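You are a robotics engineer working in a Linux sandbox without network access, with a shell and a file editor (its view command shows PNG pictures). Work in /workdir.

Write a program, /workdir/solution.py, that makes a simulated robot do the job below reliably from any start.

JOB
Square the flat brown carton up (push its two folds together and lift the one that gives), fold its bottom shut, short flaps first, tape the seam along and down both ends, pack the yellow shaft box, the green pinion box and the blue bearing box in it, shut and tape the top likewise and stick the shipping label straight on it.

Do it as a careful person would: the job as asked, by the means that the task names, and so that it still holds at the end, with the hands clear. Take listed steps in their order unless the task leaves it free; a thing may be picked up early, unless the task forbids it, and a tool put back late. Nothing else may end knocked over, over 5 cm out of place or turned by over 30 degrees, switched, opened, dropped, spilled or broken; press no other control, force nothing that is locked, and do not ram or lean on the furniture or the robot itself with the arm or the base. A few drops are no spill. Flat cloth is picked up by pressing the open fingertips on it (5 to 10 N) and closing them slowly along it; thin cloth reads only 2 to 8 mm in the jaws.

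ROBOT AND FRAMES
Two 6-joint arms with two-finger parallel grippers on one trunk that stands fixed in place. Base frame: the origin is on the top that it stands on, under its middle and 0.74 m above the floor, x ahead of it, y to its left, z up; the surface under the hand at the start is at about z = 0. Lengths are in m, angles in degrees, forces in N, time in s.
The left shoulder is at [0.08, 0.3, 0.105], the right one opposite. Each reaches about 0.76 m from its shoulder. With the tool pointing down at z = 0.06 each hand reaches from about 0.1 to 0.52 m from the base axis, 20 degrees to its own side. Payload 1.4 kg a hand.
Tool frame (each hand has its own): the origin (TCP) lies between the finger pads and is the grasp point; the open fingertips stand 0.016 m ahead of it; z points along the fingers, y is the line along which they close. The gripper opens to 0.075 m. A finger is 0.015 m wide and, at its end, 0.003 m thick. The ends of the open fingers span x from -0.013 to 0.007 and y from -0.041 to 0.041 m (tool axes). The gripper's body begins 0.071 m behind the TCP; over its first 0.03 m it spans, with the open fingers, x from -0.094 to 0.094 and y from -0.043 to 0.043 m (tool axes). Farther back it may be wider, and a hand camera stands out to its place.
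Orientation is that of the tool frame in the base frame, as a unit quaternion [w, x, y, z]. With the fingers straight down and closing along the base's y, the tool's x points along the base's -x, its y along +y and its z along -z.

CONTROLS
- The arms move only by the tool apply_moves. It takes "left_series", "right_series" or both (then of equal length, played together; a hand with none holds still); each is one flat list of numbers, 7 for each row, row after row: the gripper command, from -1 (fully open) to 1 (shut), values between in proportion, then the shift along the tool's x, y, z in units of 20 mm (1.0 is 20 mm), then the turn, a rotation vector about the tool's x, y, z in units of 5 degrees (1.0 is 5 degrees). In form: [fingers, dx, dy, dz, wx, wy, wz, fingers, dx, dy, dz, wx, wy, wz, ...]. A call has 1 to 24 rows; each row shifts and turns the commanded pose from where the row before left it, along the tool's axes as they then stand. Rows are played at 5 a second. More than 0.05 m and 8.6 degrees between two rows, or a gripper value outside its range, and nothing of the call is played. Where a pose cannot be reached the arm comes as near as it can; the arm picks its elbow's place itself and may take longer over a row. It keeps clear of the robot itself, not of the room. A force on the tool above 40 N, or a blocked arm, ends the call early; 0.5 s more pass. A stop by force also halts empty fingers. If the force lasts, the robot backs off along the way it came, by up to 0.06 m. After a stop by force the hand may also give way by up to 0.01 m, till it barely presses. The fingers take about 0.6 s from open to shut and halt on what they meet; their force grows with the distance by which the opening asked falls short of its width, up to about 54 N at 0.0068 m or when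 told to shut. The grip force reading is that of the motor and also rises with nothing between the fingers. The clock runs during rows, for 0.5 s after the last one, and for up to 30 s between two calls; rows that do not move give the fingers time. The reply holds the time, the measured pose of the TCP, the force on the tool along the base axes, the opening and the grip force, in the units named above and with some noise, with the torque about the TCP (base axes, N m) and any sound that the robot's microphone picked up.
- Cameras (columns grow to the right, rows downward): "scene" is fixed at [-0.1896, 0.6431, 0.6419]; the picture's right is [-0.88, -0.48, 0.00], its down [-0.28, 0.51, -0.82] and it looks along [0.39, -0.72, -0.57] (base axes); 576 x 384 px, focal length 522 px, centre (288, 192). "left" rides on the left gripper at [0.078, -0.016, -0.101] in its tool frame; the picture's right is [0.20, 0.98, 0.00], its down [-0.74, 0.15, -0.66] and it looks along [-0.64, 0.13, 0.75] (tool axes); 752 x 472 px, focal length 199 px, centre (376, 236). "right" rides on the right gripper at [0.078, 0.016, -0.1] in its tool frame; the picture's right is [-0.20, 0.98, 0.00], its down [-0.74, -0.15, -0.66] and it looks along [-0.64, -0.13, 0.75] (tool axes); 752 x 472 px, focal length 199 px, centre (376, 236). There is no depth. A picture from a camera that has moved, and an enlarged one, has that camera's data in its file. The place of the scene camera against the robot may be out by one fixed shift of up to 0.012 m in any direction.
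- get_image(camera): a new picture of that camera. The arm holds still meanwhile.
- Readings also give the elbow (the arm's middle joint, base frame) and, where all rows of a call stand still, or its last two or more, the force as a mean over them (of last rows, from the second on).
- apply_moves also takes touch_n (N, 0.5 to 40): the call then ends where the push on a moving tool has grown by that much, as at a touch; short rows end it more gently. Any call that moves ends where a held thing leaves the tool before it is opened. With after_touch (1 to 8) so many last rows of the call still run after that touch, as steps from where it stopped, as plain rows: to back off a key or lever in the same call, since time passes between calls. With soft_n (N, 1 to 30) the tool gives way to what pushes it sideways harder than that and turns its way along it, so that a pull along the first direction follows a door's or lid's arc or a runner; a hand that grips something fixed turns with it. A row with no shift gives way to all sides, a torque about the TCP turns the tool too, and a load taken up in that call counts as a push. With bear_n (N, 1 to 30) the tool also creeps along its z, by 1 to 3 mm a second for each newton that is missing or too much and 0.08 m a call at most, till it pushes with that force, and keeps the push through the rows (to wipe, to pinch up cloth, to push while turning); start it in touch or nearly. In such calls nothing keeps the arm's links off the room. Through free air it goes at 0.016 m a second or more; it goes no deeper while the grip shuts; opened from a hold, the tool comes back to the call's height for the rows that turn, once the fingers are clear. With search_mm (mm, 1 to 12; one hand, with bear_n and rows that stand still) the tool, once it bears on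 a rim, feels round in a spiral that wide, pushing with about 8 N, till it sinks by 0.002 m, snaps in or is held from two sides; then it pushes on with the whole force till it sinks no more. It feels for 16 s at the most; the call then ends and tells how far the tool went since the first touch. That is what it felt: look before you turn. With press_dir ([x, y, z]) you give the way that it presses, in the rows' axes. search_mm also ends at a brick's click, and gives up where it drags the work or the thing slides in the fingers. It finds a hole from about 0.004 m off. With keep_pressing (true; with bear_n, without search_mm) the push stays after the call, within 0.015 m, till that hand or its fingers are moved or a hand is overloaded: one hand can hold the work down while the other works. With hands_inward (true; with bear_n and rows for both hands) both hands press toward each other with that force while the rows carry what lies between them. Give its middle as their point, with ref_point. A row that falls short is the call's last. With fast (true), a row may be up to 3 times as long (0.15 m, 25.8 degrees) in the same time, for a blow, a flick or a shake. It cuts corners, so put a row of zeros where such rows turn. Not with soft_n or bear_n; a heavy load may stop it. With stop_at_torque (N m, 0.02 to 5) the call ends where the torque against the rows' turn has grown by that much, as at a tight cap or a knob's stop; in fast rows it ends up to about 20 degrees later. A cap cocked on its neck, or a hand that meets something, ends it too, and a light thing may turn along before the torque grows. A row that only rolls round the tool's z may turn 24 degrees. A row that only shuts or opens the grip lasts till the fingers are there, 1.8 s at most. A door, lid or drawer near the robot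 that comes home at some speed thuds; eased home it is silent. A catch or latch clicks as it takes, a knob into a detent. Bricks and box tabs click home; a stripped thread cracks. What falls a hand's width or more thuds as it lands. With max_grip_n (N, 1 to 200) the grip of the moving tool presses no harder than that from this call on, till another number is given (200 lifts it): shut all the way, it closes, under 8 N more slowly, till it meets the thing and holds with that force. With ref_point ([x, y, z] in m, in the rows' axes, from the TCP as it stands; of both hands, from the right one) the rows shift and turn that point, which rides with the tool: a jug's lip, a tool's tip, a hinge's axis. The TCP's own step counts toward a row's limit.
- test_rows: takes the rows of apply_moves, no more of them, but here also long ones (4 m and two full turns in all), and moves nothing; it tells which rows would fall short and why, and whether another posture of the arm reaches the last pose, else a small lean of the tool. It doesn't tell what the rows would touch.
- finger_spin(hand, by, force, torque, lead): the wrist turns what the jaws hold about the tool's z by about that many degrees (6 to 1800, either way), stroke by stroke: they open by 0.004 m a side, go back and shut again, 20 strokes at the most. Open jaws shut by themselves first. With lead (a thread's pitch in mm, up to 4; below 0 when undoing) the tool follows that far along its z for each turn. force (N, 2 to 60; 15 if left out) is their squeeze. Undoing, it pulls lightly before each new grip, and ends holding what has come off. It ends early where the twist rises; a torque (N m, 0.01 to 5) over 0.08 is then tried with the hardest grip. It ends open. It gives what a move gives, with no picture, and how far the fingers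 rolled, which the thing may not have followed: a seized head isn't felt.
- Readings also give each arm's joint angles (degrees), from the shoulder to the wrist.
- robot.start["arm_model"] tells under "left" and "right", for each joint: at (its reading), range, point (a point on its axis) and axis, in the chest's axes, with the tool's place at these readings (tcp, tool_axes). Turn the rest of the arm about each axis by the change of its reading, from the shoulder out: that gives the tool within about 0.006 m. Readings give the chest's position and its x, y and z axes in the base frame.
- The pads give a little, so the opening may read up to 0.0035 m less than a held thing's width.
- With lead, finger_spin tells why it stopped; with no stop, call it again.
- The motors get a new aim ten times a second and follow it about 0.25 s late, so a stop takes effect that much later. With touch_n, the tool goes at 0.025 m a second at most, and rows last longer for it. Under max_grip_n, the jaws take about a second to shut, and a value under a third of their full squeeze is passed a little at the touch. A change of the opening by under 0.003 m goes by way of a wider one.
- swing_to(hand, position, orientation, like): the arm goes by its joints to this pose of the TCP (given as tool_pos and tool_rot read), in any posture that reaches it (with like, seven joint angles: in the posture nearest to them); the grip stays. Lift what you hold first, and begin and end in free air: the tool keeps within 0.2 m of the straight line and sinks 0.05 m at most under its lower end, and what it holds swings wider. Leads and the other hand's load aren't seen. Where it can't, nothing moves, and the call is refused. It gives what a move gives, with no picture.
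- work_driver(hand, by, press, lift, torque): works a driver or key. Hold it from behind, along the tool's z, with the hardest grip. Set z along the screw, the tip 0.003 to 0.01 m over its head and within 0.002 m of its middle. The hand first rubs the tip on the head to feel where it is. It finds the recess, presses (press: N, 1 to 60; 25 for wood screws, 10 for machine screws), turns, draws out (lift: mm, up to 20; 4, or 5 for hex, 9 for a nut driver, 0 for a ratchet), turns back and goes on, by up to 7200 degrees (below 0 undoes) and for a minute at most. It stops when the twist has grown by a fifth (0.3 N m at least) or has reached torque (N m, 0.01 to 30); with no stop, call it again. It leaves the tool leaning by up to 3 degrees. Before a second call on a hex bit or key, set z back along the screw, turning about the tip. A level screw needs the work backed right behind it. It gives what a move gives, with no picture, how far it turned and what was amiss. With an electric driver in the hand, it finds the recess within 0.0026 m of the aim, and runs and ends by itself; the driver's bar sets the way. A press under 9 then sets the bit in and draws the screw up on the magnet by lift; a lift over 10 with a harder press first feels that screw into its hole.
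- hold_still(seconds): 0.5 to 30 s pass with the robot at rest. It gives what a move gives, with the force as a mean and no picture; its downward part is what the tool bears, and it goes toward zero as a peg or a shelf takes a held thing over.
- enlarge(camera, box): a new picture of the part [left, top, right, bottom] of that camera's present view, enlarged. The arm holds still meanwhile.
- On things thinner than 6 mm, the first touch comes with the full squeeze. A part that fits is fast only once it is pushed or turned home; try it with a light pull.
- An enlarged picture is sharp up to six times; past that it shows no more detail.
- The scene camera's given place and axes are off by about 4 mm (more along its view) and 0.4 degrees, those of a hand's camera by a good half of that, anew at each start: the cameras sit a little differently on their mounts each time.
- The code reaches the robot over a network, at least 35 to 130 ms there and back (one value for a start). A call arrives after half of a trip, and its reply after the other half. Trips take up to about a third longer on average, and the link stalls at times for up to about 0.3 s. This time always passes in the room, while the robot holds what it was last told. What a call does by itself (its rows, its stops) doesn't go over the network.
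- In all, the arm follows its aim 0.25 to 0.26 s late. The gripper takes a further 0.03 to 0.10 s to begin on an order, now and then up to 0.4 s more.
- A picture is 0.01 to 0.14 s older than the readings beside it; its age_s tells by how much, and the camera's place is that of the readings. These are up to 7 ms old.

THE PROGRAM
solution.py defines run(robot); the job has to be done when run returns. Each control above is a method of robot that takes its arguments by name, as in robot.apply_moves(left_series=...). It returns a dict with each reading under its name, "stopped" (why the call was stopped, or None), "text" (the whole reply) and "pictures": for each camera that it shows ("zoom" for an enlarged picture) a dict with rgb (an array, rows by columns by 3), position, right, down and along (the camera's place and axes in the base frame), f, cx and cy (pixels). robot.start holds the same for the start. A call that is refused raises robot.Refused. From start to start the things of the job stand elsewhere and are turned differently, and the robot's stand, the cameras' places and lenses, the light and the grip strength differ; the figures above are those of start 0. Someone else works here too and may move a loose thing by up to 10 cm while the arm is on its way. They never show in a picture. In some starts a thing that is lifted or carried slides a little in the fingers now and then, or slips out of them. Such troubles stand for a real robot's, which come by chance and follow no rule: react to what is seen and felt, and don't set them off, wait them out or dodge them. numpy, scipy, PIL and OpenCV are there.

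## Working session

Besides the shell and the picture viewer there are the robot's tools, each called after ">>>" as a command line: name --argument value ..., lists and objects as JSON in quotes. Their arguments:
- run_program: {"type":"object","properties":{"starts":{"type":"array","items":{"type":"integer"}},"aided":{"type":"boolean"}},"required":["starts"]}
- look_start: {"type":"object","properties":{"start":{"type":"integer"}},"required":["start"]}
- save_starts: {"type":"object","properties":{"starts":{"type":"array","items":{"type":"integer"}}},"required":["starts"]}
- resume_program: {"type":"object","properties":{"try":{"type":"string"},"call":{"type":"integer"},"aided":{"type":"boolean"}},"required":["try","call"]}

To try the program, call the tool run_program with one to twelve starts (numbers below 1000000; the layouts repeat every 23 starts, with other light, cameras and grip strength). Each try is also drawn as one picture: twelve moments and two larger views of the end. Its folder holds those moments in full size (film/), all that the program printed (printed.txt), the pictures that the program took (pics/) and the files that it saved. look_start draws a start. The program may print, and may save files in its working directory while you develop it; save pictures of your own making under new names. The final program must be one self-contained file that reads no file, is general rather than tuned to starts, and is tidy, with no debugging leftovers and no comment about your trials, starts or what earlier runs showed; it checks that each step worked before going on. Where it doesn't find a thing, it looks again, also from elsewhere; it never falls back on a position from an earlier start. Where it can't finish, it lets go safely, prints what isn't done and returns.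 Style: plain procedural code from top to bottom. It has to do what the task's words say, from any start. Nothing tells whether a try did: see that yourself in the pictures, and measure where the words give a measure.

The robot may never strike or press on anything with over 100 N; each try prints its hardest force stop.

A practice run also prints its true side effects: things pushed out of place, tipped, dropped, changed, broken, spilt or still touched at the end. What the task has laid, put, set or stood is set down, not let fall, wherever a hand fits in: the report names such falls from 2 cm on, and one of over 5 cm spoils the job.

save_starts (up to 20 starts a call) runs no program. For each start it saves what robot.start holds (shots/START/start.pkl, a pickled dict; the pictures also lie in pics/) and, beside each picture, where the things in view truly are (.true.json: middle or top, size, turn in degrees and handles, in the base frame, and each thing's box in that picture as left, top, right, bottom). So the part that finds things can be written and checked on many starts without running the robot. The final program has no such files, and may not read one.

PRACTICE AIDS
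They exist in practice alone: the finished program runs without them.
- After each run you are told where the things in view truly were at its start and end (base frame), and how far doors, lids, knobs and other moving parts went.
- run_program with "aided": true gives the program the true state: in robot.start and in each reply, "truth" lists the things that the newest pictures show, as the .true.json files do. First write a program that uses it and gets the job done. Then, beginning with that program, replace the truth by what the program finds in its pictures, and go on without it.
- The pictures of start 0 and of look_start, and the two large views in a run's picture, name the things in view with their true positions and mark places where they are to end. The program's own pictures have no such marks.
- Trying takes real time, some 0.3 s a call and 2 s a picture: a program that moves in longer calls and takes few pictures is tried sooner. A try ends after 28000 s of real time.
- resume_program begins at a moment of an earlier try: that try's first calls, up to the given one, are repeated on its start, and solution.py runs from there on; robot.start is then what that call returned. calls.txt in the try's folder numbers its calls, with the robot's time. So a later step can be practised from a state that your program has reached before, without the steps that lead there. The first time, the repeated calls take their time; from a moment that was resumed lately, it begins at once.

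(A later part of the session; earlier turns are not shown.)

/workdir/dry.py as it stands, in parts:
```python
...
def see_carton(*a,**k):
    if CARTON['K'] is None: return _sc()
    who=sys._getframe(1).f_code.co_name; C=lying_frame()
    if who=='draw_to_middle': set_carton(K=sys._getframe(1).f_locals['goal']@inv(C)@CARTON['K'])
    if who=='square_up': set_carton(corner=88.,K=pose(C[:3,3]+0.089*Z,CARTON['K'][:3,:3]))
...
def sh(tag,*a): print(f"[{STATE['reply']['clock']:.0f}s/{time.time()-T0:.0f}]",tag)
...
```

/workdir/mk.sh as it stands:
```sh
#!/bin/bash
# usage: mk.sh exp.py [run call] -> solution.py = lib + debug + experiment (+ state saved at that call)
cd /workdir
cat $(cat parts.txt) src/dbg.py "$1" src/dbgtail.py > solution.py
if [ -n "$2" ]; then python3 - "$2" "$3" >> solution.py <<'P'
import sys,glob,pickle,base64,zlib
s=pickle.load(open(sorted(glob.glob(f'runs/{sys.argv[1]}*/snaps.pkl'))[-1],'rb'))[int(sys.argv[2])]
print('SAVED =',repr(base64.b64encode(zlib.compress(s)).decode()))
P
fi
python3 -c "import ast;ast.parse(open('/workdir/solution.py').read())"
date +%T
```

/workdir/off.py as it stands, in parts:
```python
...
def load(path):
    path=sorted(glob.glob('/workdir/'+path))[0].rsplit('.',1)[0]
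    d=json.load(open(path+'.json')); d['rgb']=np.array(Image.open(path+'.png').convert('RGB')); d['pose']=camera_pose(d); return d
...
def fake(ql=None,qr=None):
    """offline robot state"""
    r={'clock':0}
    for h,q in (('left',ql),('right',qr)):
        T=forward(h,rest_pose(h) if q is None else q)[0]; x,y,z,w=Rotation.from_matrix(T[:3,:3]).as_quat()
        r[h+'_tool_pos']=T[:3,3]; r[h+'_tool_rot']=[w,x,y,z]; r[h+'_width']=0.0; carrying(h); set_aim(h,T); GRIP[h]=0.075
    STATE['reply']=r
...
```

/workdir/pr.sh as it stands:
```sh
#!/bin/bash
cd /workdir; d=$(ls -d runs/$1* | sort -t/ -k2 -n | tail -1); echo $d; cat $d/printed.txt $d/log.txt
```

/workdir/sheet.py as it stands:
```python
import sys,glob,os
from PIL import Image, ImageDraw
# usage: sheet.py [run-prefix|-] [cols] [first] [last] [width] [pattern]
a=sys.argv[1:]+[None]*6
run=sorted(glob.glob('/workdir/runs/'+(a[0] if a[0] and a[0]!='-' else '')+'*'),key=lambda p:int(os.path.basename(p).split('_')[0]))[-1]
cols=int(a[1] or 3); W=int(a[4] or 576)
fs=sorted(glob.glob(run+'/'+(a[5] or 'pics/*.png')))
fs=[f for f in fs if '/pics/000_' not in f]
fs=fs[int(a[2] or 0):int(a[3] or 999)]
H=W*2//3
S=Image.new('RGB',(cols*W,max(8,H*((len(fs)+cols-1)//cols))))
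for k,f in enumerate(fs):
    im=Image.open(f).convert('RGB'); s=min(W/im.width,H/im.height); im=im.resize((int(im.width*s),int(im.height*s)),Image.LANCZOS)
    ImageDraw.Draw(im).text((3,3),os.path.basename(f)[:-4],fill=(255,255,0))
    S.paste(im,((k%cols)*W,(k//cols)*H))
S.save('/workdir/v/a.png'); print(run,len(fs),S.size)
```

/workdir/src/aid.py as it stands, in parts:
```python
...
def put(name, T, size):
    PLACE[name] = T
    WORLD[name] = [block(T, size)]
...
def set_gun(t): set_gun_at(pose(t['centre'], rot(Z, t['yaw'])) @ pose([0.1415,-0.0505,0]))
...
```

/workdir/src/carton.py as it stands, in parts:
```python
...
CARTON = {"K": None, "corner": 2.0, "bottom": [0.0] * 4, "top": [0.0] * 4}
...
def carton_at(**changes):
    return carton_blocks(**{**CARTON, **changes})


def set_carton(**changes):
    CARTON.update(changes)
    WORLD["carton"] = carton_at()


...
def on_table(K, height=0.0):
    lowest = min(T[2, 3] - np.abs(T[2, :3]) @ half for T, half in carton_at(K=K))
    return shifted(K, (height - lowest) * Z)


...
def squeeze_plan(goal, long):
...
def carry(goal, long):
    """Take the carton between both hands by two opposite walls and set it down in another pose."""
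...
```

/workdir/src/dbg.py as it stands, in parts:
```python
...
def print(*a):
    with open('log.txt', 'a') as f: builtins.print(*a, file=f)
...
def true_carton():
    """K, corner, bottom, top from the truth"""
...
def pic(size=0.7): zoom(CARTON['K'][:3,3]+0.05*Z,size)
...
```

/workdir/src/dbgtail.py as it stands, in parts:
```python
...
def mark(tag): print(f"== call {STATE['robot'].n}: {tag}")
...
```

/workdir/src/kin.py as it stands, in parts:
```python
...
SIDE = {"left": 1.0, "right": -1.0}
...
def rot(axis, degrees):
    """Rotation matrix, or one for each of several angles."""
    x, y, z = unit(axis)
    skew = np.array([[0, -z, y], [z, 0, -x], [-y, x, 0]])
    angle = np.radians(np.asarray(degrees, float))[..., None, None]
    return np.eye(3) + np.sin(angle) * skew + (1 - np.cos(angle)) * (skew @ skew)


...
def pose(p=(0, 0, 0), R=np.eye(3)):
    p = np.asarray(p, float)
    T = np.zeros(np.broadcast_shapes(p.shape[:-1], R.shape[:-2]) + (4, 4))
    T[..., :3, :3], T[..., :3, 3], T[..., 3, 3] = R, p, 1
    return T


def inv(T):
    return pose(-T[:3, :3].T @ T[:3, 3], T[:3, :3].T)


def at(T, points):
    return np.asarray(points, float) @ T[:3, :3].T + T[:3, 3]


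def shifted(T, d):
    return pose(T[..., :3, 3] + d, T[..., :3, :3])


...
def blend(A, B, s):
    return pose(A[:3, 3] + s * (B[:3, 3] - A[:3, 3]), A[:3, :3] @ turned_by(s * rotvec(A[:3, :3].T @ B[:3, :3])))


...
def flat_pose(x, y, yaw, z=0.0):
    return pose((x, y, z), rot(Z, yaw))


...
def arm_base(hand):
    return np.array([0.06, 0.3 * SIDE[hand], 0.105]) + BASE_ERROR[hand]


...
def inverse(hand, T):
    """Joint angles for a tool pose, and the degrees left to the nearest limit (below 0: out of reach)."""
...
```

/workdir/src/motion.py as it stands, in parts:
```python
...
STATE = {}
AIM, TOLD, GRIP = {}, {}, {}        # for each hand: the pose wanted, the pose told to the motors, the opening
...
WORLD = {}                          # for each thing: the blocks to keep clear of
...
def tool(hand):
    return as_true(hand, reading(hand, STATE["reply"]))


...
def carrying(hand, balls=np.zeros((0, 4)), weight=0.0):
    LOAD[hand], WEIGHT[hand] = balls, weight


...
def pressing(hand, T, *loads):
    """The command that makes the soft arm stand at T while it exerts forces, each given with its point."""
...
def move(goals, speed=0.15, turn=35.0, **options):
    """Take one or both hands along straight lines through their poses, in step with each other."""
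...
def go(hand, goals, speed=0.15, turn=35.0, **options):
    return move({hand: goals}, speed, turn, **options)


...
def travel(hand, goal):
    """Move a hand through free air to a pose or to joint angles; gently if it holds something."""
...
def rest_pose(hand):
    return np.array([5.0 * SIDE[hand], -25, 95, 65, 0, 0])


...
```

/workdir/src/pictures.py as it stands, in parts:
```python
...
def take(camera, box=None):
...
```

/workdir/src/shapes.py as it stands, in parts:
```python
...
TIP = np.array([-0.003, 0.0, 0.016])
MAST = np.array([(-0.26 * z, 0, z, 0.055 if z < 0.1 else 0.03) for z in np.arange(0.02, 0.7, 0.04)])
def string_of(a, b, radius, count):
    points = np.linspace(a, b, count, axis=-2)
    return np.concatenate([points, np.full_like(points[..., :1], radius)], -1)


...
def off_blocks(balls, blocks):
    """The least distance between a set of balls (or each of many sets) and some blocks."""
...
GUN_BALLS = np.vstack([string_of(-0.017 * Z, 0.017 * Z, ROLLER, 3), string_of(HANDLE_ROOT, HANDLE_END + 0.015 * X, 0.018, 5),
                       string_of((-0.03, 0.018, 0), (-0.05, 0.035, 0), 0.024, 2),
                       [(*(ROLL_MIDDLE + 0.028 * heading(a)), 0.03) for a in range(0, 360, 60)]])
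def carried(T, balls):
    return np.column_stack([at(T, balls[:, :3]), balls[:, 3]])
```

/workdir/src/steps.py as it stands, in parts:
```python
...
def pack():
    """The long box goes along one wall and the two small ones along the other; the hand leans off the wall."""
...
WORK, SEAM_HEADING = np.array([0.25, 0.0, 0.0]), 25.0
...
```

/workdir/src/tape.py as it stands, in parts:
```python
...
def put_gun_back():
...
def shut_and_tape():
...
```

View /workdir/runs/043_start5/film.png

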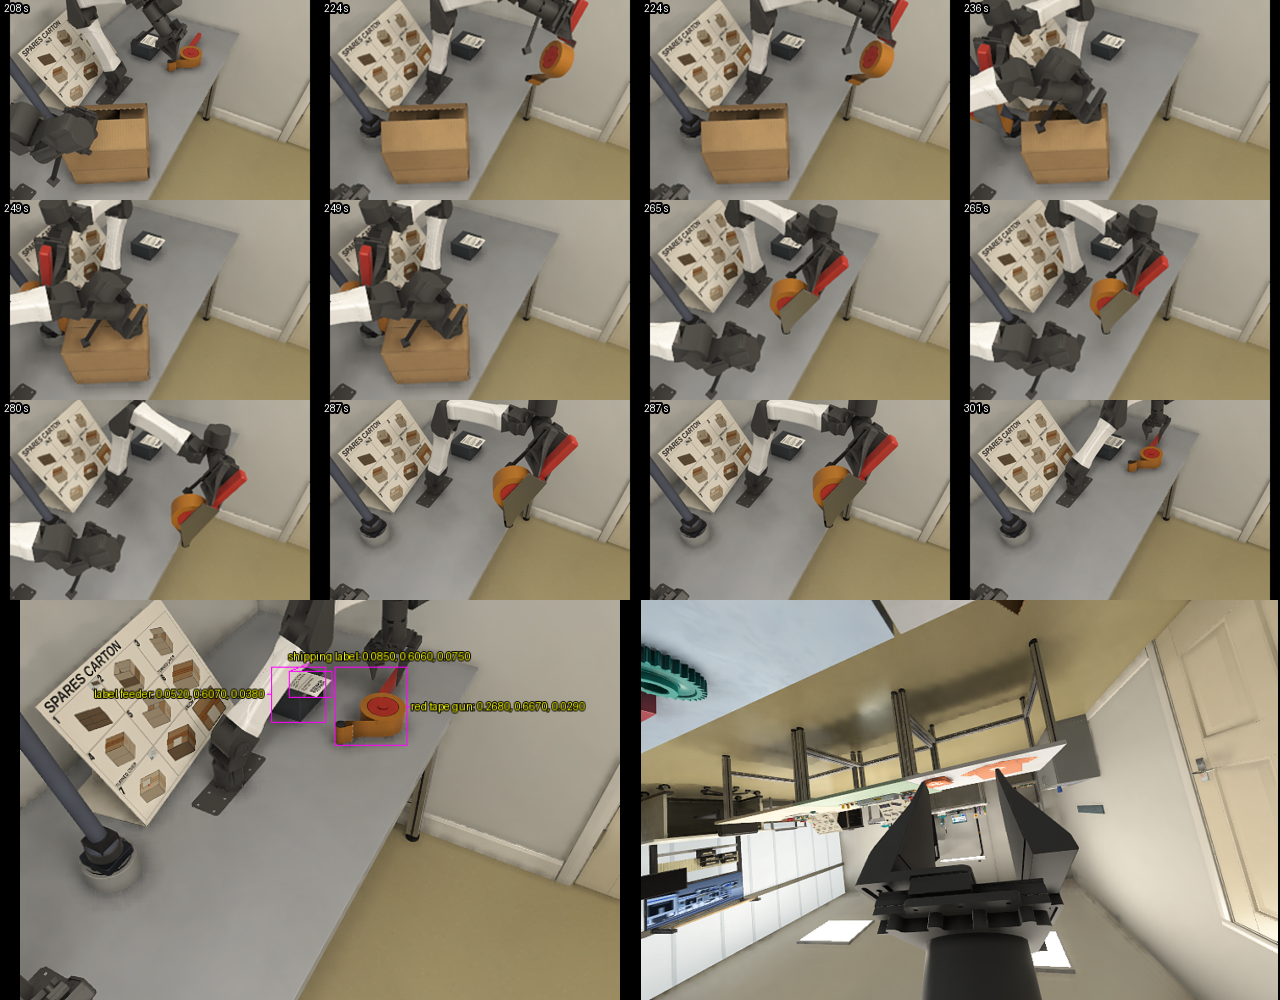

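```bash
cd /workdir && cat exp/e15.py exp/e16.py exp/e17.py; for r in 038 039 040; do ./pr.sh $r | cut -c1-170; done
```

```text
def run(robot):
    S=seam_frame(); GRIP['right']=0.075
    gun(-0.18,0,78)
    H=S@placing(np.array([0.088,0,0.003]),pointing(35,50,0))
    travel('right',shifted(H,0.07*Z))
    go('right',[H,pressing('right',H,(at(H,TIP),-10*Z))],0.05); sh('hold'); see_carton(); mark('held')
    gun(-0.16,-0.05,78); mark('before wall')
    gun(-0.136,-0.05,78); gun(-0.136,-0.05,78,(5,0))
    gun(-0.136,-0.025,78,(5,1)); gun(-0.136,0,78,(5,1)); gun(-0.132,0.009,78,(5,-2)); gun(-0.12,0.012,78,(2,-6)); gun(-0.08,0.012,80,(3,-8)); take('right'); pic(0.5)
def run(robot):
    S=seam_frame()
    H=S@placing(np.array([0.088,0,0.003]),pointing(35,50,0))
    go('right',[H,shifted(H,0.03*Z)],0.08); sh('off',R); see_carton(); S=seam_frame()
    H=S@placing(np.array([0.0,-0.066,0.002]),pointing(85,55,0)); GRIP['right']=0.06
    travel('right',shifted(chk('right',H),0.03*Z))
    go('right',[H,pressing('right',H,(at(H,TIP),-9*Z))],0.05); sh('hold',R); see_carton(); mark('held')
    gun(0.0,0.012,70,(0.5,-6)); gun(0.06,0.012,55,(0.5,-6)); gun(0.11,0.012,40,(0.5,-5)); pic(0.5)
    gun(0.124,0.012,35,(0,-4)); gun(0.1325,0.0085,32,(-2,-2)); gun(0.136,0,30,(-3,-0.5)); gun(0.136,-0.025,30,(-4,-0.5)); gun(0.136,-0.06,30,(-4,-0.5)); pic(0.5); mark('down')
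    gun(0.136,-0.06,45,(-4,0)); gun(0.139,-0.06,58,(-4,0)); gun(0.145,-0.06,70,(-4,0)); pic(0.5); gun(0.15,-0.07,80,(-2,0)); gun(0.19,-0.07,80); pic(0.5)
def run(robot):
    gun(0.124,0.012,35,(0,-2)); gun(0.135,0.008,32,(0,-0.5)); gun(0.138,-0.008,28,(0,-0.5)); gun(0.136,-0.012,25,(-2,-0.5)); gun(0.136,-0.03,25,(-4,-0.5)); gun(0.136,-0.065,25,(-4,-0.5)); pic(0.5); mark('down')
    for a in (35,45,52,60,68): gun(0.136,-0.065,a,(-4,0))
    pic(0.5); gun(0.19,-0.065,65); gun(0.19,0.03,65); pic(0.5)
runs/038_start5
#135 -0.18 0 78 (0, 0) roller[-176 -1 -1] a78 ax[-0.01 0.01] err[-4 6 -2] F[-0 1 -5] K[0.247 0.014 0.137] yaw30 up-z~0 c89 b[88,48,88?,52]
   settle right 0.009 0.4
[234s/54] hold: l[0.111 -0.095 0.374] e[3 -5 -35] 8d F[1 0 -5] w0.0220 r[0.322 0.059 0.193] e[24 36 65] 16d F[1 1 12] | K[0.248 0.011 0.136] yaw30 up-z~0 c90 b[90,90,88?,
== call 137: held
#138 -0.16 -0.05 78 (0, 0) roller[-156 -1 -52] a79 ax[-0.01 0.01] err[-5 7 -1] F[-1 -1 -2] K[0.248 0.011 0.136] yaw30 up-z~0 c90 b[90,90,88?,90]
== call 138: before wall
#139 -0.136 -0.05 78 (0, 0) roller[-132 -3 -48] a78 ax[-0.01 0.01] err[-4 7 -1] F[-3 -1 -3] K[0.248 0.011 0.136] yaw30 up-z~0 c90 b[90,90,88?,90]
   TEXT 238 heard: rip
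#140 -0.136 -0.05 78 (5, 0) roller[-129 -0 -50] a79 ax[-0.02 0.01] err[-7 7 0] F[-5 1 -1] K[0.249 0.011 0.136] yaw30 up-z~0 c90 b[90,90,88?,90]
       {'heard': 'rip'}
   TEXT 240 heard: rip
#141 -0.136 -0.025 78 (5, 1) roller[-124 -3 -24] a80 ax[-0.03 0.01] err[-7 7 1] F[-2 1 -5] K[0.253 0.011 0.137] yaw32 up-z~0 c90 b[90,90,88?,90]
       {'heard': 'rip'}
#142 -0.136 0 78 (5, 1) roller[-119 -2 3] a80 ax[-0.04 -0 ] err[-7 7 0] F[-2 1 -3] K[0.254 0.011 0.136] yaw32 up-z~0 c89 b[90,90,88?,90]
   TEXT 242 heard: rip
#143 -0.132 0.009 78 (5, -2) roller[-92 1 9] a84 ax[-0.08 0.01] err[-6 6 2] F[-1 -1 -1] K[0.253 0.011 0.136] yaw32 up-z~0 c89 b[90,90,88?,90]
       {'heard': 'rip'}
#144 -0.12 0.012 78 (2, -6) roller[-90 3 8] a83 ax[-0.06 0.02] err[-4 6 3] F[-1 0 3] K[0.253 0.011 0.136] yaw32 up-z~0 c89 b[90,90,88?,90]
   TEXT 246 heard: rip
#145 -0.08 0.012 80 (3, -8) roller[-54 3 7] a84 ax[-0.05 0.03] err[-4 6 4] F[-2 -1 5] K[0.253 0.011 0.136] yaw32 up-z~0 c89 b[90,90,88?,90]
       {'heard': 'rip'}
== call 148: end
runs/039_start5
   TEXT 246 heard: rip
[248s/72] off: r[0.324 0.054 0.219] e[0 -1 -3] 0d F[-1 -1 -2] | K[0.253 0.011 0.136] yaw32 up-z~0 c89 b[90,90,88?,90] t[-0,1,1?,2?]
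clipped right [ 0.295 -0.059  0.228] [27. 12. 75. 93. 55. 89.] -3.5
[252s/86] hold: r[0.29 -0.046 0.192] e[-3 16 31] 8d F[-1 0 11] | K[0.253 0.011 0.136] yaw32 up-z~0 c89 b[90,90,88?,90] t[-0,1,1?,2?]
== call 148: held
   TEXT 256 heard: rip, rip
#149 0.0 0.012 70 (0.5, -6) roller[3 3 6] a70 ax[-0.01 0.03] err[-3 5 5] F[-3 1 -1] K[0.253 0.011 0.136] yaw32 up-z~0 c89 b[90,90,88?,90]
       {'heard': 'rip, rip'}
   TEXT 259 heard: rip, rip
#150 0.06 0.012 55 (0.5, -6) roller[62 4 5] a55 ax[-0.01 0.03] err[-1 4 6] F[-2 1 -0] K[0.253 0.011 0.136] yaw32 up-z~0 c89 b[90,90,88?,90]
       {'heard': 'rip, rip'}
   TEXT 262 heard: rip, rip
#151 0.11 0.012 40 (0.5, -5) roller[117 0 4] a41 ax[-0.02 0.02] err[0 3 6] F[-2 2 -1] K[0.253 0.011 0.136] yaw32 up-z~0 c89 b[90,90,88?,90]
       {'heard': 'rip, rip'}
#154 0.124 0.012 35 (0, -4) roller[135 0 -5] a36 ax[-0.02 0.02] err[0 3 5] F[-1 1 -4] K[0.254 0.011 0.136] yaw32 up-z~0 c89 b[90,90,90,90]
#155 0.1325 0.0085 32 (-2, -2) roller[125 6 4] a31 ax[0.03 0.03] err[1 3 4] F[-1 -1 -4] K[0.254 0.011 0.136] yaw32 up-z~0 c89 b[90,90,90,90]
#156 0.136 0 30 (-3, -0.5) roller[119 8 7] a27 ax[0.05 0.02] err[1 3 5] F[ 1 -1 -4] K[0.254 0.011 0.136] yaw32 up-z~0 c89 b[90,90,90,90]
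#157 0.136 -0.025 30 (-4, -0.5) roller[104 10 4] a22 ax[0.06 0.02] err[3 4 6] F[ 2 -1 2] K[0.254 0.011 0.136] yaw32 up-z~0 c89 b[90,90,90,90]
   TEXT 269 heard: rip
#158 0.136 -0.06 30 (-4, -0.5) roller[92 11 -0] a16 ax[0.06 0.01] err[2 4 7] F[-0 -1 6] K[0.254 0.011 0.136] yaw32 up-z~0 c89 b[90,90,90,90]
       {'heard': 'rip'}
== call 159: down
   TEXT 271 heard: rip
#160 0.136 -0.06 45 (-4, 0) roller[79 10 -0] a30 ax[ 0.05 -0.01] err[2 4 8] F[3 1 8] K[0.254 0.011 0.136] yaw32 up-z~0 c89 b[90,90,90,90]
       {'heard': 'rip'}
#161 0.139 -0.06 58 (-4, 0) roller[75 5 1] a46 ax[ 0.08 -0.05] err[1 5 9] F[ 2 1 10] K[0.254 0.01 0.136] yaw32 up-z~0 c89 b[90,90,90,90]
   TEXT 274 heard: rip
#162 0.145 -0.06 70 (-4, 0) roller[103 -14 4] a66 ax[ 0.07 -0.13] err[-1 5 8] F[-0 0 10] K[0.254 0.01 0.136] yaw32 up-z~0 c89 b[90,90,90,90]
       {'heard': 'rip'}
   TEXT 276 heard: rip, snap
#164 0.15 -0.07 80 (-2, 0) roller[140 -20 -19] a81 ax[ 0.04 -0.13] err[-1 6 6] F[-2 1 4] K[0.255 0.009 0.136] yaw32 up-z~0 c89 b[90,90,90,90]
       {'heard': 'rip, snap'}
#165 0.19 -0.07 80 (0, 0) roller[191 1 -72] a80 ax[-0.01 0.01] err[-2 5 5] F[-1 0 -6] K[0.255 0.009 0.136] yaw32 up-z~0 c89 b[90,90,90,90]
== call 166: end
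runs/040_start5
   TEXT 262 heard: rip, rip
#152 0.124 0.012 35 (0, -2) roller[131 1 2] a36 ax[-0.01 0.02] err[0 3 5] F[-3 1 -6] K[0.254 0.011 0.136] yaw32 up-z~0 c89 b[90,90,90,90]
#153 0.135 0.008 32 (0, -0.5) roller[138 1 4] a33 ax[-0.01 0.01] err[-0 3 5] F[-2 0 -4] K[0.254 0.011 0.136] yaw32 up-z~0 c89 b[90,90,90,90]
#154 0.138 -0.008 28 (0, -0.5) roller[143 -1 -10] a29 ax[-0.01 -0 ] err[1 3 4] F[ 4 -3 -2] K[0.254 0.011 0.136] yaw32 up-z~0 c89 b[90,90,90,90]
   TEXT 267 heard: rip
#155 0.136 -0.012 25 (-2, -0.5) roller[134 -1 -9] a25 ax[ 0.01 -0.01] err[3 3 5] F[ 5 -3 -1] K[0.254 0.011 0.136] yaw32 up-z~0 c89 b[90,90,90,90]
       {'heard': 'rip'}
#156 0.136 -0.03 25 (-4, -0.5) roller[132 1 -27] a25 ax[0.01 0.01] err[3 4 5] F[ 3 -0 -2] K[0.252 0.01 0.136] yaw32 up-z~0 c89 b[90,90,90,90]
#157 0.136 -0.065 25 (-4, -0.5) roller[132 2 -61] a25 ax[0.01 0 ] err[4 4 5] F[ 5 -1 -3] K[0.252 0.01 0.136] yaw32 up-z~0 c89 b[90,90,90,90]
== call 159: down
#160 0.136 -0.065 35 (-4, 0) roller[132 2 -64] a34 ax[0.01 0.01] err[3 5 4] F[ 5 -1 -7] K[0.252 0.01 0.136] yaw32 up-z~0 c89 b[90,90,90,90]
#161 0.136 -0.065 45 (-4, 0) roller[132 2 -63] a44 ax[0.01 0.01] err[4 5 4] F[ 7 -1 -2] K[0.252 0.01 0.136] yaw32 up-z~0 c89 b[90,90,90,90]
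   TEXT 275 heard: snap
#162 0.136 -0.065 52 (-4, 0) roller[128 3 -63] a50 ax[0.01 0.01] err[3 5 5] F[ 4 -0 -4] K[0.248 0.008 0.136] yaw34 up-z~0 c89 b[90,90,90,90]
       {'heard': 'snap'}
#163 0.136 -0.065 60 (-4, 0) roller[131 0 -60] a59 ax[0 0] err[3 5 4] F[ 6 0 -2] K[0.247 0.007 0.136] yaw33 up-z~0 c89 b[90,90,90,90]
#164 0.136 -0.065 68 (-4, 0) roller[135 -5 -51] a68 ax[ 0 -0.03] err[2 5 5] F[ 4 -1 -0] K[0.247 0.007 0.136] yaw33 up-z~0 c89 b[90,90,90,90]
#166 0.19 -0.065 65 (0, 0) roller[191 -0 -66] a65 ax[-0.01 0.01] err[-1 4 5] F[-2 1 -5] K[0.247 0.007 0.136] yaw33 up-z~0 c89 b[90,90,90,90]
#167 0.19 0.03 65 (0, 0) roller[192 -2 32] a65 ax[-0.01 -0 ] err[0 5 5] F[-1 2 -6] K[0.247 0.007 0.136] yaw33 up-z~0 c89 b[90,90,90,90]
== call 168: end
```

```bash
cd /workdir && ls runs/040_start5/pics runs/038_start5/pics | grep png; python3 sheet.py 040 3 0 3 520
```

```text
183_right.png
184_scene.png
185_zoom.png
200_scene.png
201_zoom.png
207_zoom.png
210_zoom.png
/workdir/runs/040_start5 3 (1560, 346)
```

View /workdir/v/a.png

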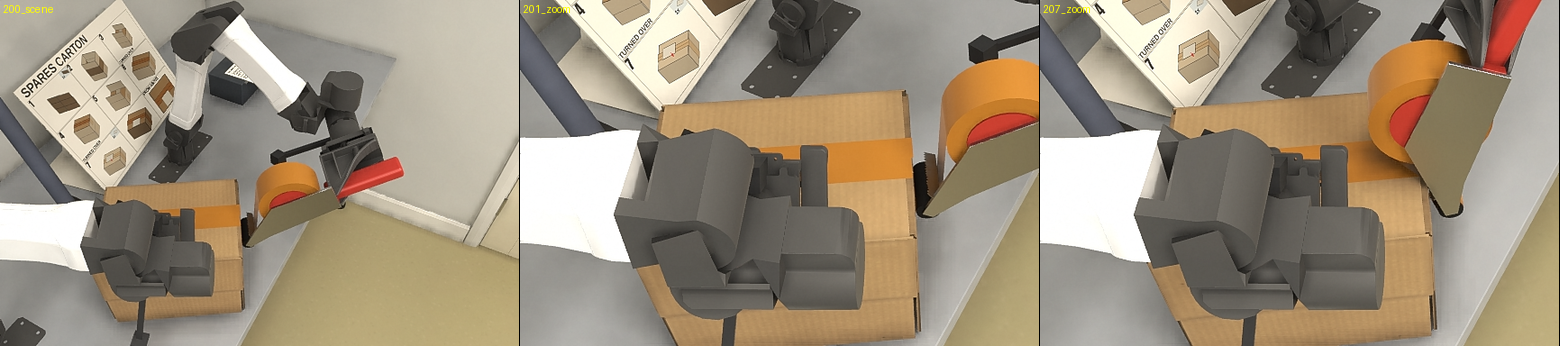

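```bash
cd /workdir && tail -3 runs/040_start5/calls.txt; python3 - <<'E'
import pickle,numpy as np
S=pickle.load(open('runs/040_start5/snaps.pkl','rb')); print(sorted(S)[-3:])
v=pickle.loads(S[168]); print(v.keys()); print(v['STATE'].keys(), v['WORLD'].keys(), v['PLACE'].keys(), v['JOINT_ERROR'], v['GRIP'], {h:len(x) for h,x in v['LOAD'].items()})
print(v['STATE'].get('gun hold'))
E
cat exp/e14.py
```

```text
166 280.3 s apply_moves
167 283.4 s apply_moves
168 283.5 s enlarge
[166, 167, 168]
dict_keys(['n', 'STATE', 'AIM', 'GRIP', 'LOAD', 'WORLD', 'CARTON', 'PLACE', 'SEEN', 'CT', 'JOINT_ERROR', 'BASE_ERROR'])
dict_keys(['taper', 'packer', 'gun hold']) dict_keys(['carton', 'yellow shaft box', 'green pinion box', 'blue bearing box', 'label feeder']) dict_keys(['yellow shaft box', 'green pinion box', 'blue bearing box', 'gun', 'label feeder']) {'left': array([ 0.2, -0.2,  0.1,  5.3, -0.8, -1.8]), 'right': array([ 0.3, -0.3, -0.1,  1.5, -0.2, -1.2])} {'left': 0.0, 'right': 0.06} {'left': 16, 'right': 0}
[[ 1.      0.      0.     -0.1795]
 [ 0.     -1.      0.      0.0335]
 [ 0.      0.     -1.     -0.007 ]
 [ 0.      0.      0.      1.    ]]
def run(robot):
    connect(robot); survey(); find_boxes()
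    global see_box
    def see_box(name,camera):
        p=take(camera); t=truth().get(name)
        if not t: return False
        T=pose(t['centre'],rot(Z,t['yaw']))
        hsv=cv2.cvtColor(p['rgb'],cv2.COLOR_RGB2HSV); lo,hi=(20,32) if name[0]=='y' else (55,85)
        m=((hsv[...,0]>=lo)&(hsv[...,0]<=hi)&(hsv[...,1]>120)).astype(float); g=cv2.GaussianBlur(p['rgb'].astype(np.float32),(0,0),1.2)
        E=np.sqrt((cv2.Sobel(g,-1,1,0)**2+cv2.Sobel(g,-1,0,1)**2).sum(-1))**0.5
        l,w,h=np.array(BOXES[name])/2; c=np.array([(l,w,h),(-l,w,h),(-l,-w,h),(l,-w,h),(l,w,h)]); P=at(T,np.vstack([np.linspace(a,b,20) for a,b in zip(c,c[1:])]))
        def sc(d):
            u=project(p,P+d).round().astype(int); return E[u[:,1].clip(0,471),u[:,0].clip(0,751)].sum()
        d=max((np.array([x,y,0]) for x,y in zip(*grid(np.arange(-.03,.031,.001),np.arange(-.03,.031,.001)))),key=sc)
        print('seen',name,d); put(name,shifted(T,d*0.7),BOXES[name]); return True
    move_box('yellow shaft box',[flat_pose(0.25,0.02*SIDE[STATE['packer']],y,0.017) for y in (0,180)]) if abs(PLACE['yellow shaft box'][1,3])>0.09 else None
    rng=np.random.default_rng(1); data=[]
    for hand,name in ((STATE['packer'],'green pinion box'),(STATE['taper'],'yellow shaft box')):
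        travel(OTHER[hand],np.array([60.*SIDE[OTHER[hand]],-25,80,65,0,0]))
        STATE['packer']=hand
        pick_box(name,[PLACE[name]]); n=0
        while n<22:
            p=rng.uniform((0.1,-0.1,0.08),(0.45,0.65,0.35))*(1,SIDE[hand],1)
            T=pose(p,pointing(rng.uniform(0,360),rng.uniform(0,95),rng.uniform(-180,180)))
            q,m=inverse(hand,T)
            if m<6: continue
            b=arm_balls(hand,q,gripper_balls(hand))
            if min(off_blocks(b[:-3],things()),off_table(b),off_itself(hand,b),off_balls(b,body_now(OTHER[hand])))<0.04: continue
            try: travel(hand,T)
            except Slipped: print('slipped',hand,n); break
            except Trouble as e: print(e); continue
            n+=1
            t=truth().get(name)
            if t: data.append((hand,STATE['reply'][hand+'_joint angles'],tool(hand),AIM[hand],t,STATE['reply'][hand+'_ft_force'],STATE['reply'][hand+'_ft_torque']))
        pickle.dump(data,open('cal.pkl','wb'))
```

```bash
cd /workdir && cat > exp/e20.py <<'E'
def run(robot):
    robot.n=167
    set_gun(dict(centre=[0.264,0.67,0.029],yaw=-90,size=[0.307,0.125,0.058])); del WORLD['gun']
    put('label feeder',flat_pose(0.06,0.606,89,0.0375),(0.12,0.16,0.075))
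    carrying('left', carried(inv(STATE["gun hold"]), GUN_BALLS), 3.9); AIM['left']=tool('left')
    go('right',[tool('right'),shifted(tool('right'),0.04*Z)],0.08); travel('right',rest_pose('right')); see_carton()
    put_gun_back(); mark('gun back'); sh('gun back',[]); take('right')
    carry(pose(WORK,rot(Z,65)@rot(X,-90)),False); see_carton(); sh('lying',[]); pic(); mark('lying'); take('left'); take('right')
    carry(pose(WORK,rot(Z,72)),False); see_carton(); sh('upright',[]); mark('upright'); take('left'); take('right')
    travel('left',rest_pose('left')); pack(); mark('packed'); pic()
    shut_and_tape(); pic()
E
./mk.sh exp/e20.py 040 168; python3 dry.py 5 | tail -50
```

```text
01:18:35
== call 176: gun back
[18s/0] gun back
   pair 108 21 cost 0.92 0.76 room 0.243
   settle left 0.012 1.4
[26s/1] squeeze
[30s/1] half
[33s/1] carried
[35s/1] lying
== call 184: lying
   pair 27 153 cost 0.25 1.02 room 0.256
[44s/6] squeeze
[47s/6] half
[51s/6] carried
[52s/6] upright
== call 192: upright
   pick yellow shaft box 6.21
[69s/6] low
   set yellow shaft box [0.213 0.015 0.028] {'centre': [0.191, 0.015, 0.017], 'yaw': -5.0, 'tilt': 0}
   pick green pinion box 0.25
[86s/6] low
   set green pinion box [0.298 0.033 0.026] {'centre': [0.181, -0.083, 0.015], 'yaw': -57.0, 'tilt': 0}
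   pick blue bearing box 4.63
[103s/6] low
   set blue bearing box [ 0.278 -0.03   0.021] {'centre': [0.326, -0.017, 0.01], 'yaw': 109.0, 'tilt': 0}
== call 222: packed
   pair 377 287 cost 0.25 0.15 room 0.034
[121s/7] creased
[124s/7] free
== call 228: short flaps
   pair 349 170 cost 0.39 0.58 room 0.207
[131s/7] squeeze
[134s/7] half
[136s/7] carried
== call 234: yawed
   pair 302 222 cost 0.10 0.14 room 0.033
[152s/9] creased
[154s/9] free
== call 239: long flaps
   settle left 0.012 1.4
   settle left 0.011 6.4
== call 249: gun ready
   option right 158 cost 0.57 margin 28 room 0.006
[186s/10] hold
   option right 131 cost 0.09 margin 29 room 0.027
[203s/10] hold
   settle left 0.020 8.4
   settle left 0.021 3.1
== call 285: taped
== call 286: end
5 clock 244 calls 111 cpu 10
```

>>> resume_program --try "040_start5" --call 167 --aided true

```text
start 5: the program ran to its end; ended at 318 s after 14 calls; force stops 1, the hardest at 51 N; side effects: spares carton right is still touched; spares carton is still touched; picture: runs/044_start5/film.png
truly, at the start (base frame, m): flat brown carton middle [0.316, 0.24, 0.002], turned 101.0 degrees; yellow shaft box middle [0.191, 0.015, 0.017], turned -5.0 degrees; flat brown carton inside top [0.359, 0.249, 0.089], turned 101.0 degrees; green pinion box middle [0.181, -0.083, 0.015], turned -57.0 degrees; blue bearing box middle [0.326, -0.017, 0.01], turned 109.0 degrees; shipping label middle [0.085, 0.606, 0.075], turned 89.0 degrees; flat brown carton front bottom flap middle [0.408, 0.258, 0.002], turned to 0.0 degrees (shut 90.0, open 0.0); flat brown carton left bottom flap middle [0.411, 0.223, 0.009], turned to 0.0 degrees (shut 90.0, open 0.0); flat brown carton left wall middle [0.322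, 0.206, 0.009], turned to 2.0 degrees (shut 90.0, open 0.0); flat brown carton back bottom flap middle [0.374, 0.425, 0.012], turned to 0.0 degrees (shut 90.0, open 0.0); flat brown carton back wall middle [0.282, 0.407, 0.012], turned to 178.0 degrees (shut 90.0, open 0.0); flat brown carton front top flap middle [0.224, 0.222, 0.002], turned to 0.0 degrees (shut 90.0, open 0.0); flat brown carton left top flap middle [0.234, 0.188, 0.009], turned to 0.0 degrees (shut 90.0, open 0.0); flat brown carton back top flap middle [0.19, 0.388, 0.012], turned to 0.0 degrees (shut 90.0, open 0.0); red tape gun middle [0.264, 0.67, 0.029], turned -90.0 degrees
truly, at the end (base frame, m): flat brown carton middle [0.313, -0.047, 0.136], turned 63.0 degrees; flat brown carton inside top [0.236, -0.008, 0.181], turned 63.0 degrees; shipping label middle [0.085, 0.606, 0.075], turned 89.0 degrees; flat brown carton right wall middle [0.291, 0.101, 0.136], turned to 89.3 degrees (shut 90.0, open 0.0); flat brown carton left bottom flap middle [0.201, -0.078, 0.183], turned to 90.0 degrees (shut 90.0, open 0.0); flat brown carton right bottom flap middle [0.271, 0.063, 0.183], turned to 90.0 degrees (shut 90.0, open 0.0); flat brown carton left wall middle [0.181, -0.116, 0.136], turned to 89.3 degrees (shut 90.0, open 0.0); flat brown carton front bottom flap middle [0.275, -0.028, 0.187], turned to 90.2 degrees (shut 90.0, open 0.0); flat brown carton back bottom flap middle [0.198, 0.013, 0.187], turned to 90.0 degrees (shut 90.0, open 0.0); flat brown carton back wall middle [0.159, 0.033, 0.137], turned to 90.7 degrees (shut 90.0, open 0.0); flat brown carton left top flap middle [0.181, -0.115, 0.046], turned to 1.1 degrees (shut 90.0, open 0.0); flat brown carton front top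 flap middle [0.317, -0.049, 0.043], turned to -6.0 degrees (shut 90.0, open 0.0); flat brown carton back top flap middle [0.159, 0.033, 0.043], turned to 1.0 degrees (shut 90.0, open 0.0)
truly, parts that move: flat brown carton front bottom flap turns from 90 (shut) to 0 (open) degrees: 0 at the start, 0 to 90.2 on the way, 90.2 at the end; flat brown carton left bottom flap turns from 90 (shut) to 0 (open) degrees: 0 at the start, 0 to 90 on the way, 90 at the end; flat brown carton left wall turns from 90 (shut) to 0 (open) degrees: 2 at the start, 2 to 89.3 on the way, 89.3 at the end; flat brown carton back bottom flap turns from 90 (shut) to 0 (open) degrees: 0 at the start, 0 to 90.1 on the way, 90 at the end; flat brown carton back wall turns from 90 (shut) to 0 (open) degrees: 178 at the start, 90.7 to 178 on the way, 90.7 at the end; flat brown carton front top flap turns from 90 (shut) to 0 (open) degrees: 0 at the start, -6 to 1.2 on the way, -6 at the end; flat brown carton left top flap turns from 90 (shut) to 0 (open) degrees: 0 at the start, 0 to 1.1 on the way, 1.1 at the end; flat brown carton back top flap turns from 90 (shut) to 0 (open) degrees: 0 at the start, 0 to 1 on the way, 1 at the end
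```

```bash
cd /workdir && ./pr.sh | cut -c1-220; ls runs/044*/pics | grep png | tr '\n' ' '
```

```text
runs/044_start5
clipped right [ 0.296 -0.059  0.226] [27. 11. 76. 92. 55. 89.] -2.2
clipped right [ 0.296 -0.059  0.239] [27. 12. 71. 95. 55. 89.] -5.7
== call 175: gun back
[302s/51] gun back: | K[0.247 0.007 0.137] yaw34 up-z~0 c89 b[90,90,90?,90] t[-0?,1,1,2?]
   pair 109 21 cost 0.90 0.77 room 0.230
[311s/67] squeeze: l[0.357 0.075 0.141] e[24 5 -1] 6d F[5 4 0] r[0.145 -0.064 0.136] e[-13 -17 -11] 6d F[-7 -6 -1] | K[0.248 0.006 0.137] yaw33 up-z~0 c89 b[90,90,90?,90] t[-0,1,1,2?]
[314s/75] half: l[0.315 0.087 0.19 ] e[3 -1 3] 1d F[-3 1 -2] r[0.194 -0.074 0.216] e[1 -2 -3] 0d F[-2 1 -2] | K[0.25 -0.02 0.137] yaw61 up-z~0 c89 b[90,90,90?,90] t[-0,1,1,2?]
   stop: stopped in row 13 (right hand): the force on the tool passed its limit at 51 N (the readings are from after the stop); the commanded pose is now the measured one
[318s/81] carried: l[0.304 0.102 0.127] e[0 0 0] 0d F[0 2 0] r[0.209 -0.086 0.231] e[0 0 0] 0d F[2 0 7] w0.0586 | K[0.236 -0.007 0.136] yaw63 up-z~0 c89 b[90,90,90?,90] t[-0,-6,1,2?]
clipped right [ 0.209 -0.105  0.219] [ 11.   6. 118. 110.  89.  65.] -20.5
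  File "solution.py", line 434, in move
    return play({hand: poses[1:] for hand, poses in tracks.items()}, **options)
  File "solution.py", line 1164, in play
    why = _play(tracks, **o)
  File "solution.py", line 400, in play
    paths[hand] = [AIM[hand]] + [reachable(hand, T) for T in poses[first:first + size]]
  File "solution.py", line 353, in reachable
    raise Trouble(f"the {hand} arm does not reach")
<run_path>.Trouble: the right arm does not reach

== call 181: end
223_right.png 
```

View /workdir/runs/044_start5/film.png

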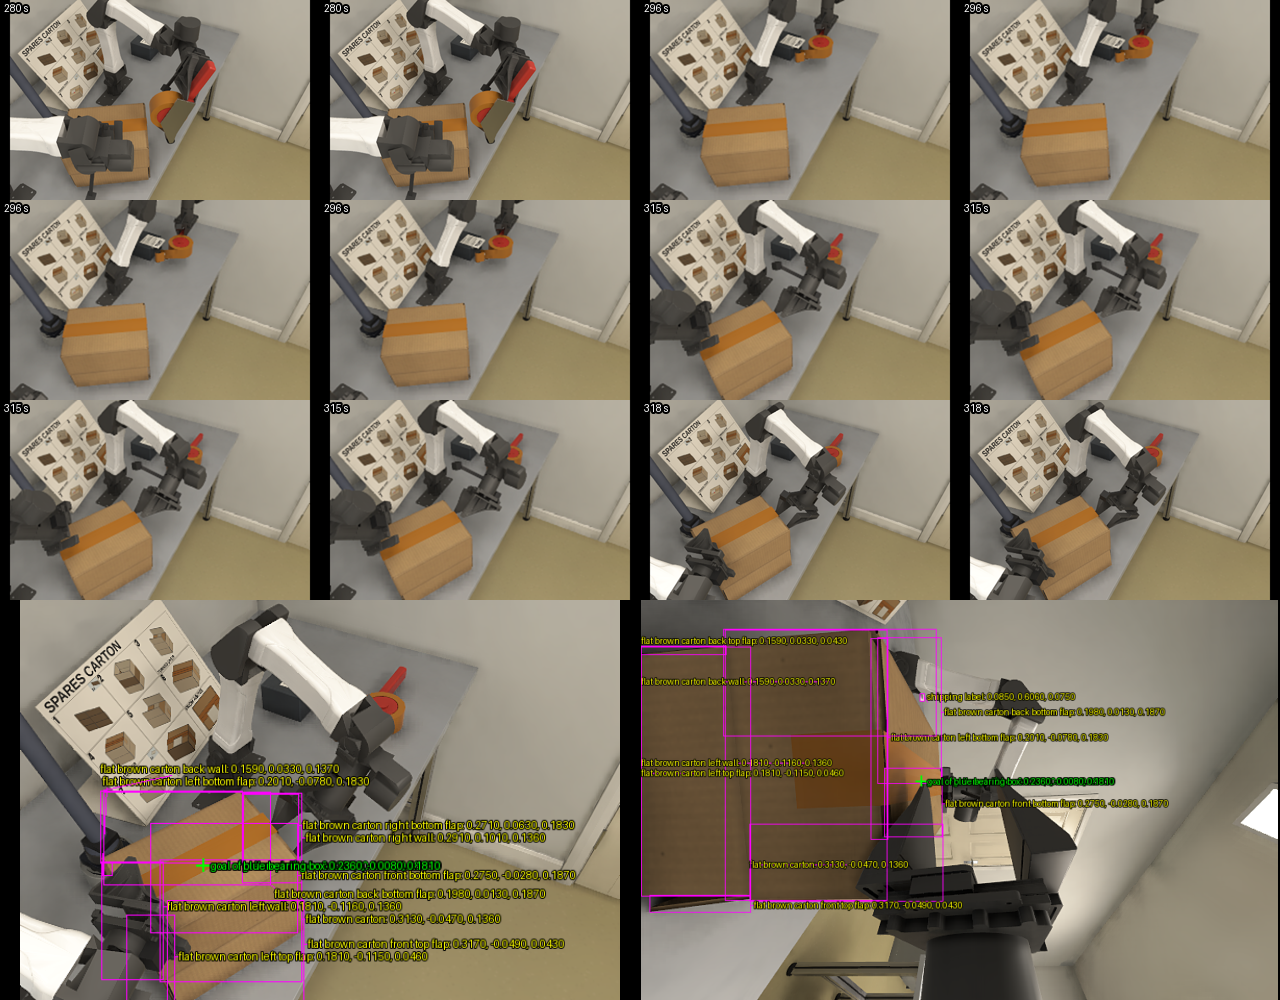

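```bash
cd /workdir && cat > /tmp/a.py <<'E'
exec(open('/workdir/off.py').read())
fake(); STATE['taper']='left'; STATE['packer']='right'
def tryc(a,b):
    CARTON.update(corner=90.,bottom=[90]*4,top=[0]*4); CARTON['K']=pose(WORK,rot(Z,a[0])@rot(X,a[1])); set_carton(K=on_table(CARTON['K']))
    goal=on_table(pose(WORK,rot(Z,b[0])@rot(X,b[1])))
    path=[on_table(blend(CARTON['K'], goal, s), 0.02) for s in np.linspace(0, 1, 13)]
    feet=np.vstack([MAST]+[string_of(arm_base(h),arm_base(h)-0.09*Z,0.05,3) for h in SIDE])
    print(a,b,'mast',round(min(off_blocks(feet,carton_at(K=T)) for T in path),3),end='')
    try: squeeze_plan(goal,False)
    except Trouble as e: pass
for a,b in [((25,180),(65,-90)),((25,180),(65,90)),((25,180),(90,180)),((25,180),(80,90)),((90,180),(90,90)),((90,180),(90,-90)),((65,90),(72,0)),((90,90),(72,0)),((90,-90),(72,0)),((90,-90),(90,0)),((90,90),(90,0)),((90,179),(90,0)),((90,-179),(90,0)),((90,0),(25,0)),((72,0),(25,0)),((90,180),(25,180))]: tryc(a,b)
E
python3 /tmp/a.py
```

```text
(25, 180) (65, -90) mast 0.039   pair 109 21 cost 1.10 0.84 room 0.229
(25, 180) (65, 90) mast 0.055   pair 199 331 cost 143.87 28.16 room 0.191
(25, 180) (90, 180) mast 0.052   pair 139 2 cost 0.53 0.17 room 0.236
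(25, 180) (80, 90) mast 0.055   pair 199 311 cost 143.87 0.57 room 0.196
(90, 180) (90, 90) mast 0.111   pair 215 155 cost 101.14 101.14 room 0.248
(90, 180) (90, -90) mast 0.063   pair 302 62 cost 0.67 0.67 room 0.244
(65, 90) (72, 0) mast 0.094   pair 286 202 cost 1.82 1.10 room 0.256
(90, 90) (72, 0) mast 0.097   pair 308 241 cost 0.84 1.56 room 0.244
(90, -90) (72, 0) mast 0.055   pair 35 123 cost 101.14 0.69 room 0.256
(90, -90) (90, 0) mast 0.055   pair 234 134 cost 1.01 1.01 room 0.260
(90, 90) (90, 0) mast 0.107   pair 325 45 cost 2.89 2.89 room 0.248
(90, 179) (90, 0) mast 0.108   pair 305 65 cost 146.01 146.01 room 0.248
(90, -179) (90, 0) mast 0.055   pair 95 275 cost 115.64 115.64 room 0.248
(90, 0) (25, 0) mast 0.05   pair 338 174 cost 1.23 0.86 room 0.254
(72, 0) (25, 0) mast 0.05   pair 318 174 cost 0.49 0.95 room 0.255
(90, 180) (25, 180) mast 0.052   pair 139 2 cost 0.53 0.17 room 0.236
```

```bash
cd /workdir && cat > exp/e21.py <<'E'
def run(robot):
    goal=on_table(pose(WORK,rot(Z,65)@rot(X,-90)))
    tracks, outward = squeeze_plan(goal, False)
    for hand in SIDE:
        GRIP[hand] = 0.06
        travel(hand, shifted(tracks[hand][0], 0.03 * outward[hand][0]))
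    take('left'); take('right')
    pressed = {hand: [pressing(hand, shifted(T, -0.006 * out), (at(T, TIP), -6 * out)) for T, out in zip(tracks[hand], outward[hand])] for hand in SIDE}
    move({hand: [tracks[hand][0], pressed[hand][0]] for hand in SIDE}, 0.06); mark('squeezed')
    def rel():
        K=true_carton()['K']; print('      ',[ (1000*at(inv(K)@tool(h),[(-0.003,-0.031,0.016),(-0.003,0.031,0.016)])).round().astype(int).tolist() for h in SIDE],[inverse(h,tool(h))[0].round().astype(int).tolist() for h in SIDE])
    sh('sq'); rel()
    for k in range(1,5):
        move({hand: pressed[hand][k] for hand in SIDE}, 0.06, 22); sh(str(k)); rel()
    pic()
E
./mk.sh exp/e21.py 044 175
```

```text
01:22:04
```

>>> resume_program --try "044_start5" --call 175 --aided true

```text
start 5: the program ran to its end; ended at 316 s after 11 calls; force stops 0; side effects: spares carton right is still touched; picture: runs/045_start5/film.png
truly, at the start (base frame, m): flat brown carton middle [0.316, 0.24, 0.002], turned 101.0 degrees; yellow shaft box middle [0.191, 0.015, 0.017], turned -5.0 degrees; flat brown carton inside top [0.359, 0.249, 0.089], turned 101.0 degrees; green pinion box middle [0.181, -0.083, 0.015], turned -57.0 degrees; blue bearing box middle [0.326, -0.017, 0.01], turned 109.0 degrees; shipping label middle [0.085, 0.606, 0.075], turned 89.0 degrees; flat brown carton front bottom flap middle [0.408, 0.258, 0.002], turned to 0.0 degrees (shut 90.0, open 0.0); flat brown carton left bottom flap middle [0.411, 0.223, 0.009], turned to 0.0 degrees (shut 90.0, open 0.0); flat brown carton left wall middle [0.322, 0.206, 0.009], turned to 2.0 degrees (shut 90.0, open 0.0); flat brown carton back bottom flap middle [0.374, 0.425, 0.012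], turned to 0.0 degrees (shut 90.0, open 0.0); flat brown carton back wall middle [0.282, 0.407, 0.012], turned to 178.0 degrees (shut 90.0, open 0.0); flat brown carton front top flap middle [0.224, 0.222, 0.002], turned to 0.0 degrees (shut 90.0, open 0.0); flat brown carton left top flap middle [0.234, 0.188, 0.009], turned to 0.0 degrees (shut 90.0, open 0.0); flat brown carton back top flap middle [0.19, 0.388, 0.012], turned to 0.0 degrees (shut 90.0, open 0.0); red tape gun middle [0.264, 0.67, 0.029], turned -90.0 degrees
truly, at the end (base frame, m): flat brown carton middle [0.322, -0.067, 0.137], turned 59.0 degrees; flat brown carton inside top [0.247, -0.022, 0.181], turned 59.0 degrees; green pinion box middle [0.3, -0.269, 0.015], turned -97.0 degrees; shipping label middle [0.085, 0.606, 0.075], turned 89.0 degrees; flat brown carton left bottom flap middle [0.207, -0.088, 0.183], turned to 90.0 degrees (shut 90.0, open 0.0); flat brown carton right bottom flap middle [0.288, 0.047, 0.183], turned to 90.0 degrees (shut 90.0, open 0.0); flat brown carton right wall middle [0.311, 0.083, 0.137], turned to 89.3 degrees (shut 90.0, open 0.0); flat brown carton left wall middle [0.184, -0.125, 0.137], turned to 89.3 degrees (shut 90.0, open 0.0); flat brown carton back bottom flap middle [0.211, 0.003, 0.187], turned to 90.0 degrees (shut 90.0, open 0.0); flat brown carton front bottom flap middle [0.285, -0.044, 0.187], turned to 90.2 degrees (shut 90.0, open 0.0); flat brown carton back wall middle [0.174, 0.025, 0.137], turned to 90.7 degrees (shut 90.0, open 0.0); flat brown carton right top flap middle [0.311, 0.083, 0.047], turned to -0.0 degrees (shut 90.0, open 0.0); flat brown carton left top flap middle [0.185, -0.124, 0.047], turned to 1.1 degrees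 (shut 90.0, open 0.0); flat brown carton back top flap middle [0.174, 0.025, 0.043], turned to -0.1 degrees (shut 90.0, open 0.0); flat brown carton front top flap middle [0.321, -0.066, 0.043], turned to 1.0 degrees (shut 90.0, open 0.0)
truly, parts that move: flat brown carton front bottom flap turns from 90 (shut) to 0 (open) degrees: 0 at the start, 0 to 90.2 on the way, 90.2 at the end; flat brown carton left bottom flap turns from 90 (shut) to 0 (open) degrees: 0 at the start, 0 to 90 on the way, 90 at the end; flat brown carton left wall turns from 90 (shut) to 0 (open) degrees: 2 at the start, 2 to 89.3 on the way, 89.3 at the end; flat brown carton back bottom flap turns from 90 (shut) to 0 (open) degrees: 0 at the start, 0 to 90.1 on the way, 90 at the end; flat brown carton back wall turns from 90 (shut) to 0 (open) degrees: 178 at the start, 90.7 to 178 on the way, 90.7 at the end; flat brown carton front top flap turns from 90 (shut) to 0 (open) degrees: 0 at the start, 0 to 1.2 on the way, 1 at the end; flat brown carton left top flap turns from 90 (shut) to 0 (open) degrees: 0 at the start, 0 to 1.1 on the way, 1.1 at the end; flat brown carton back top flap turns from 90 (shut) to 0 (open) degrees: 0 at the start, -0.1 to 0.1 on the way, -0.1 at the end
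```

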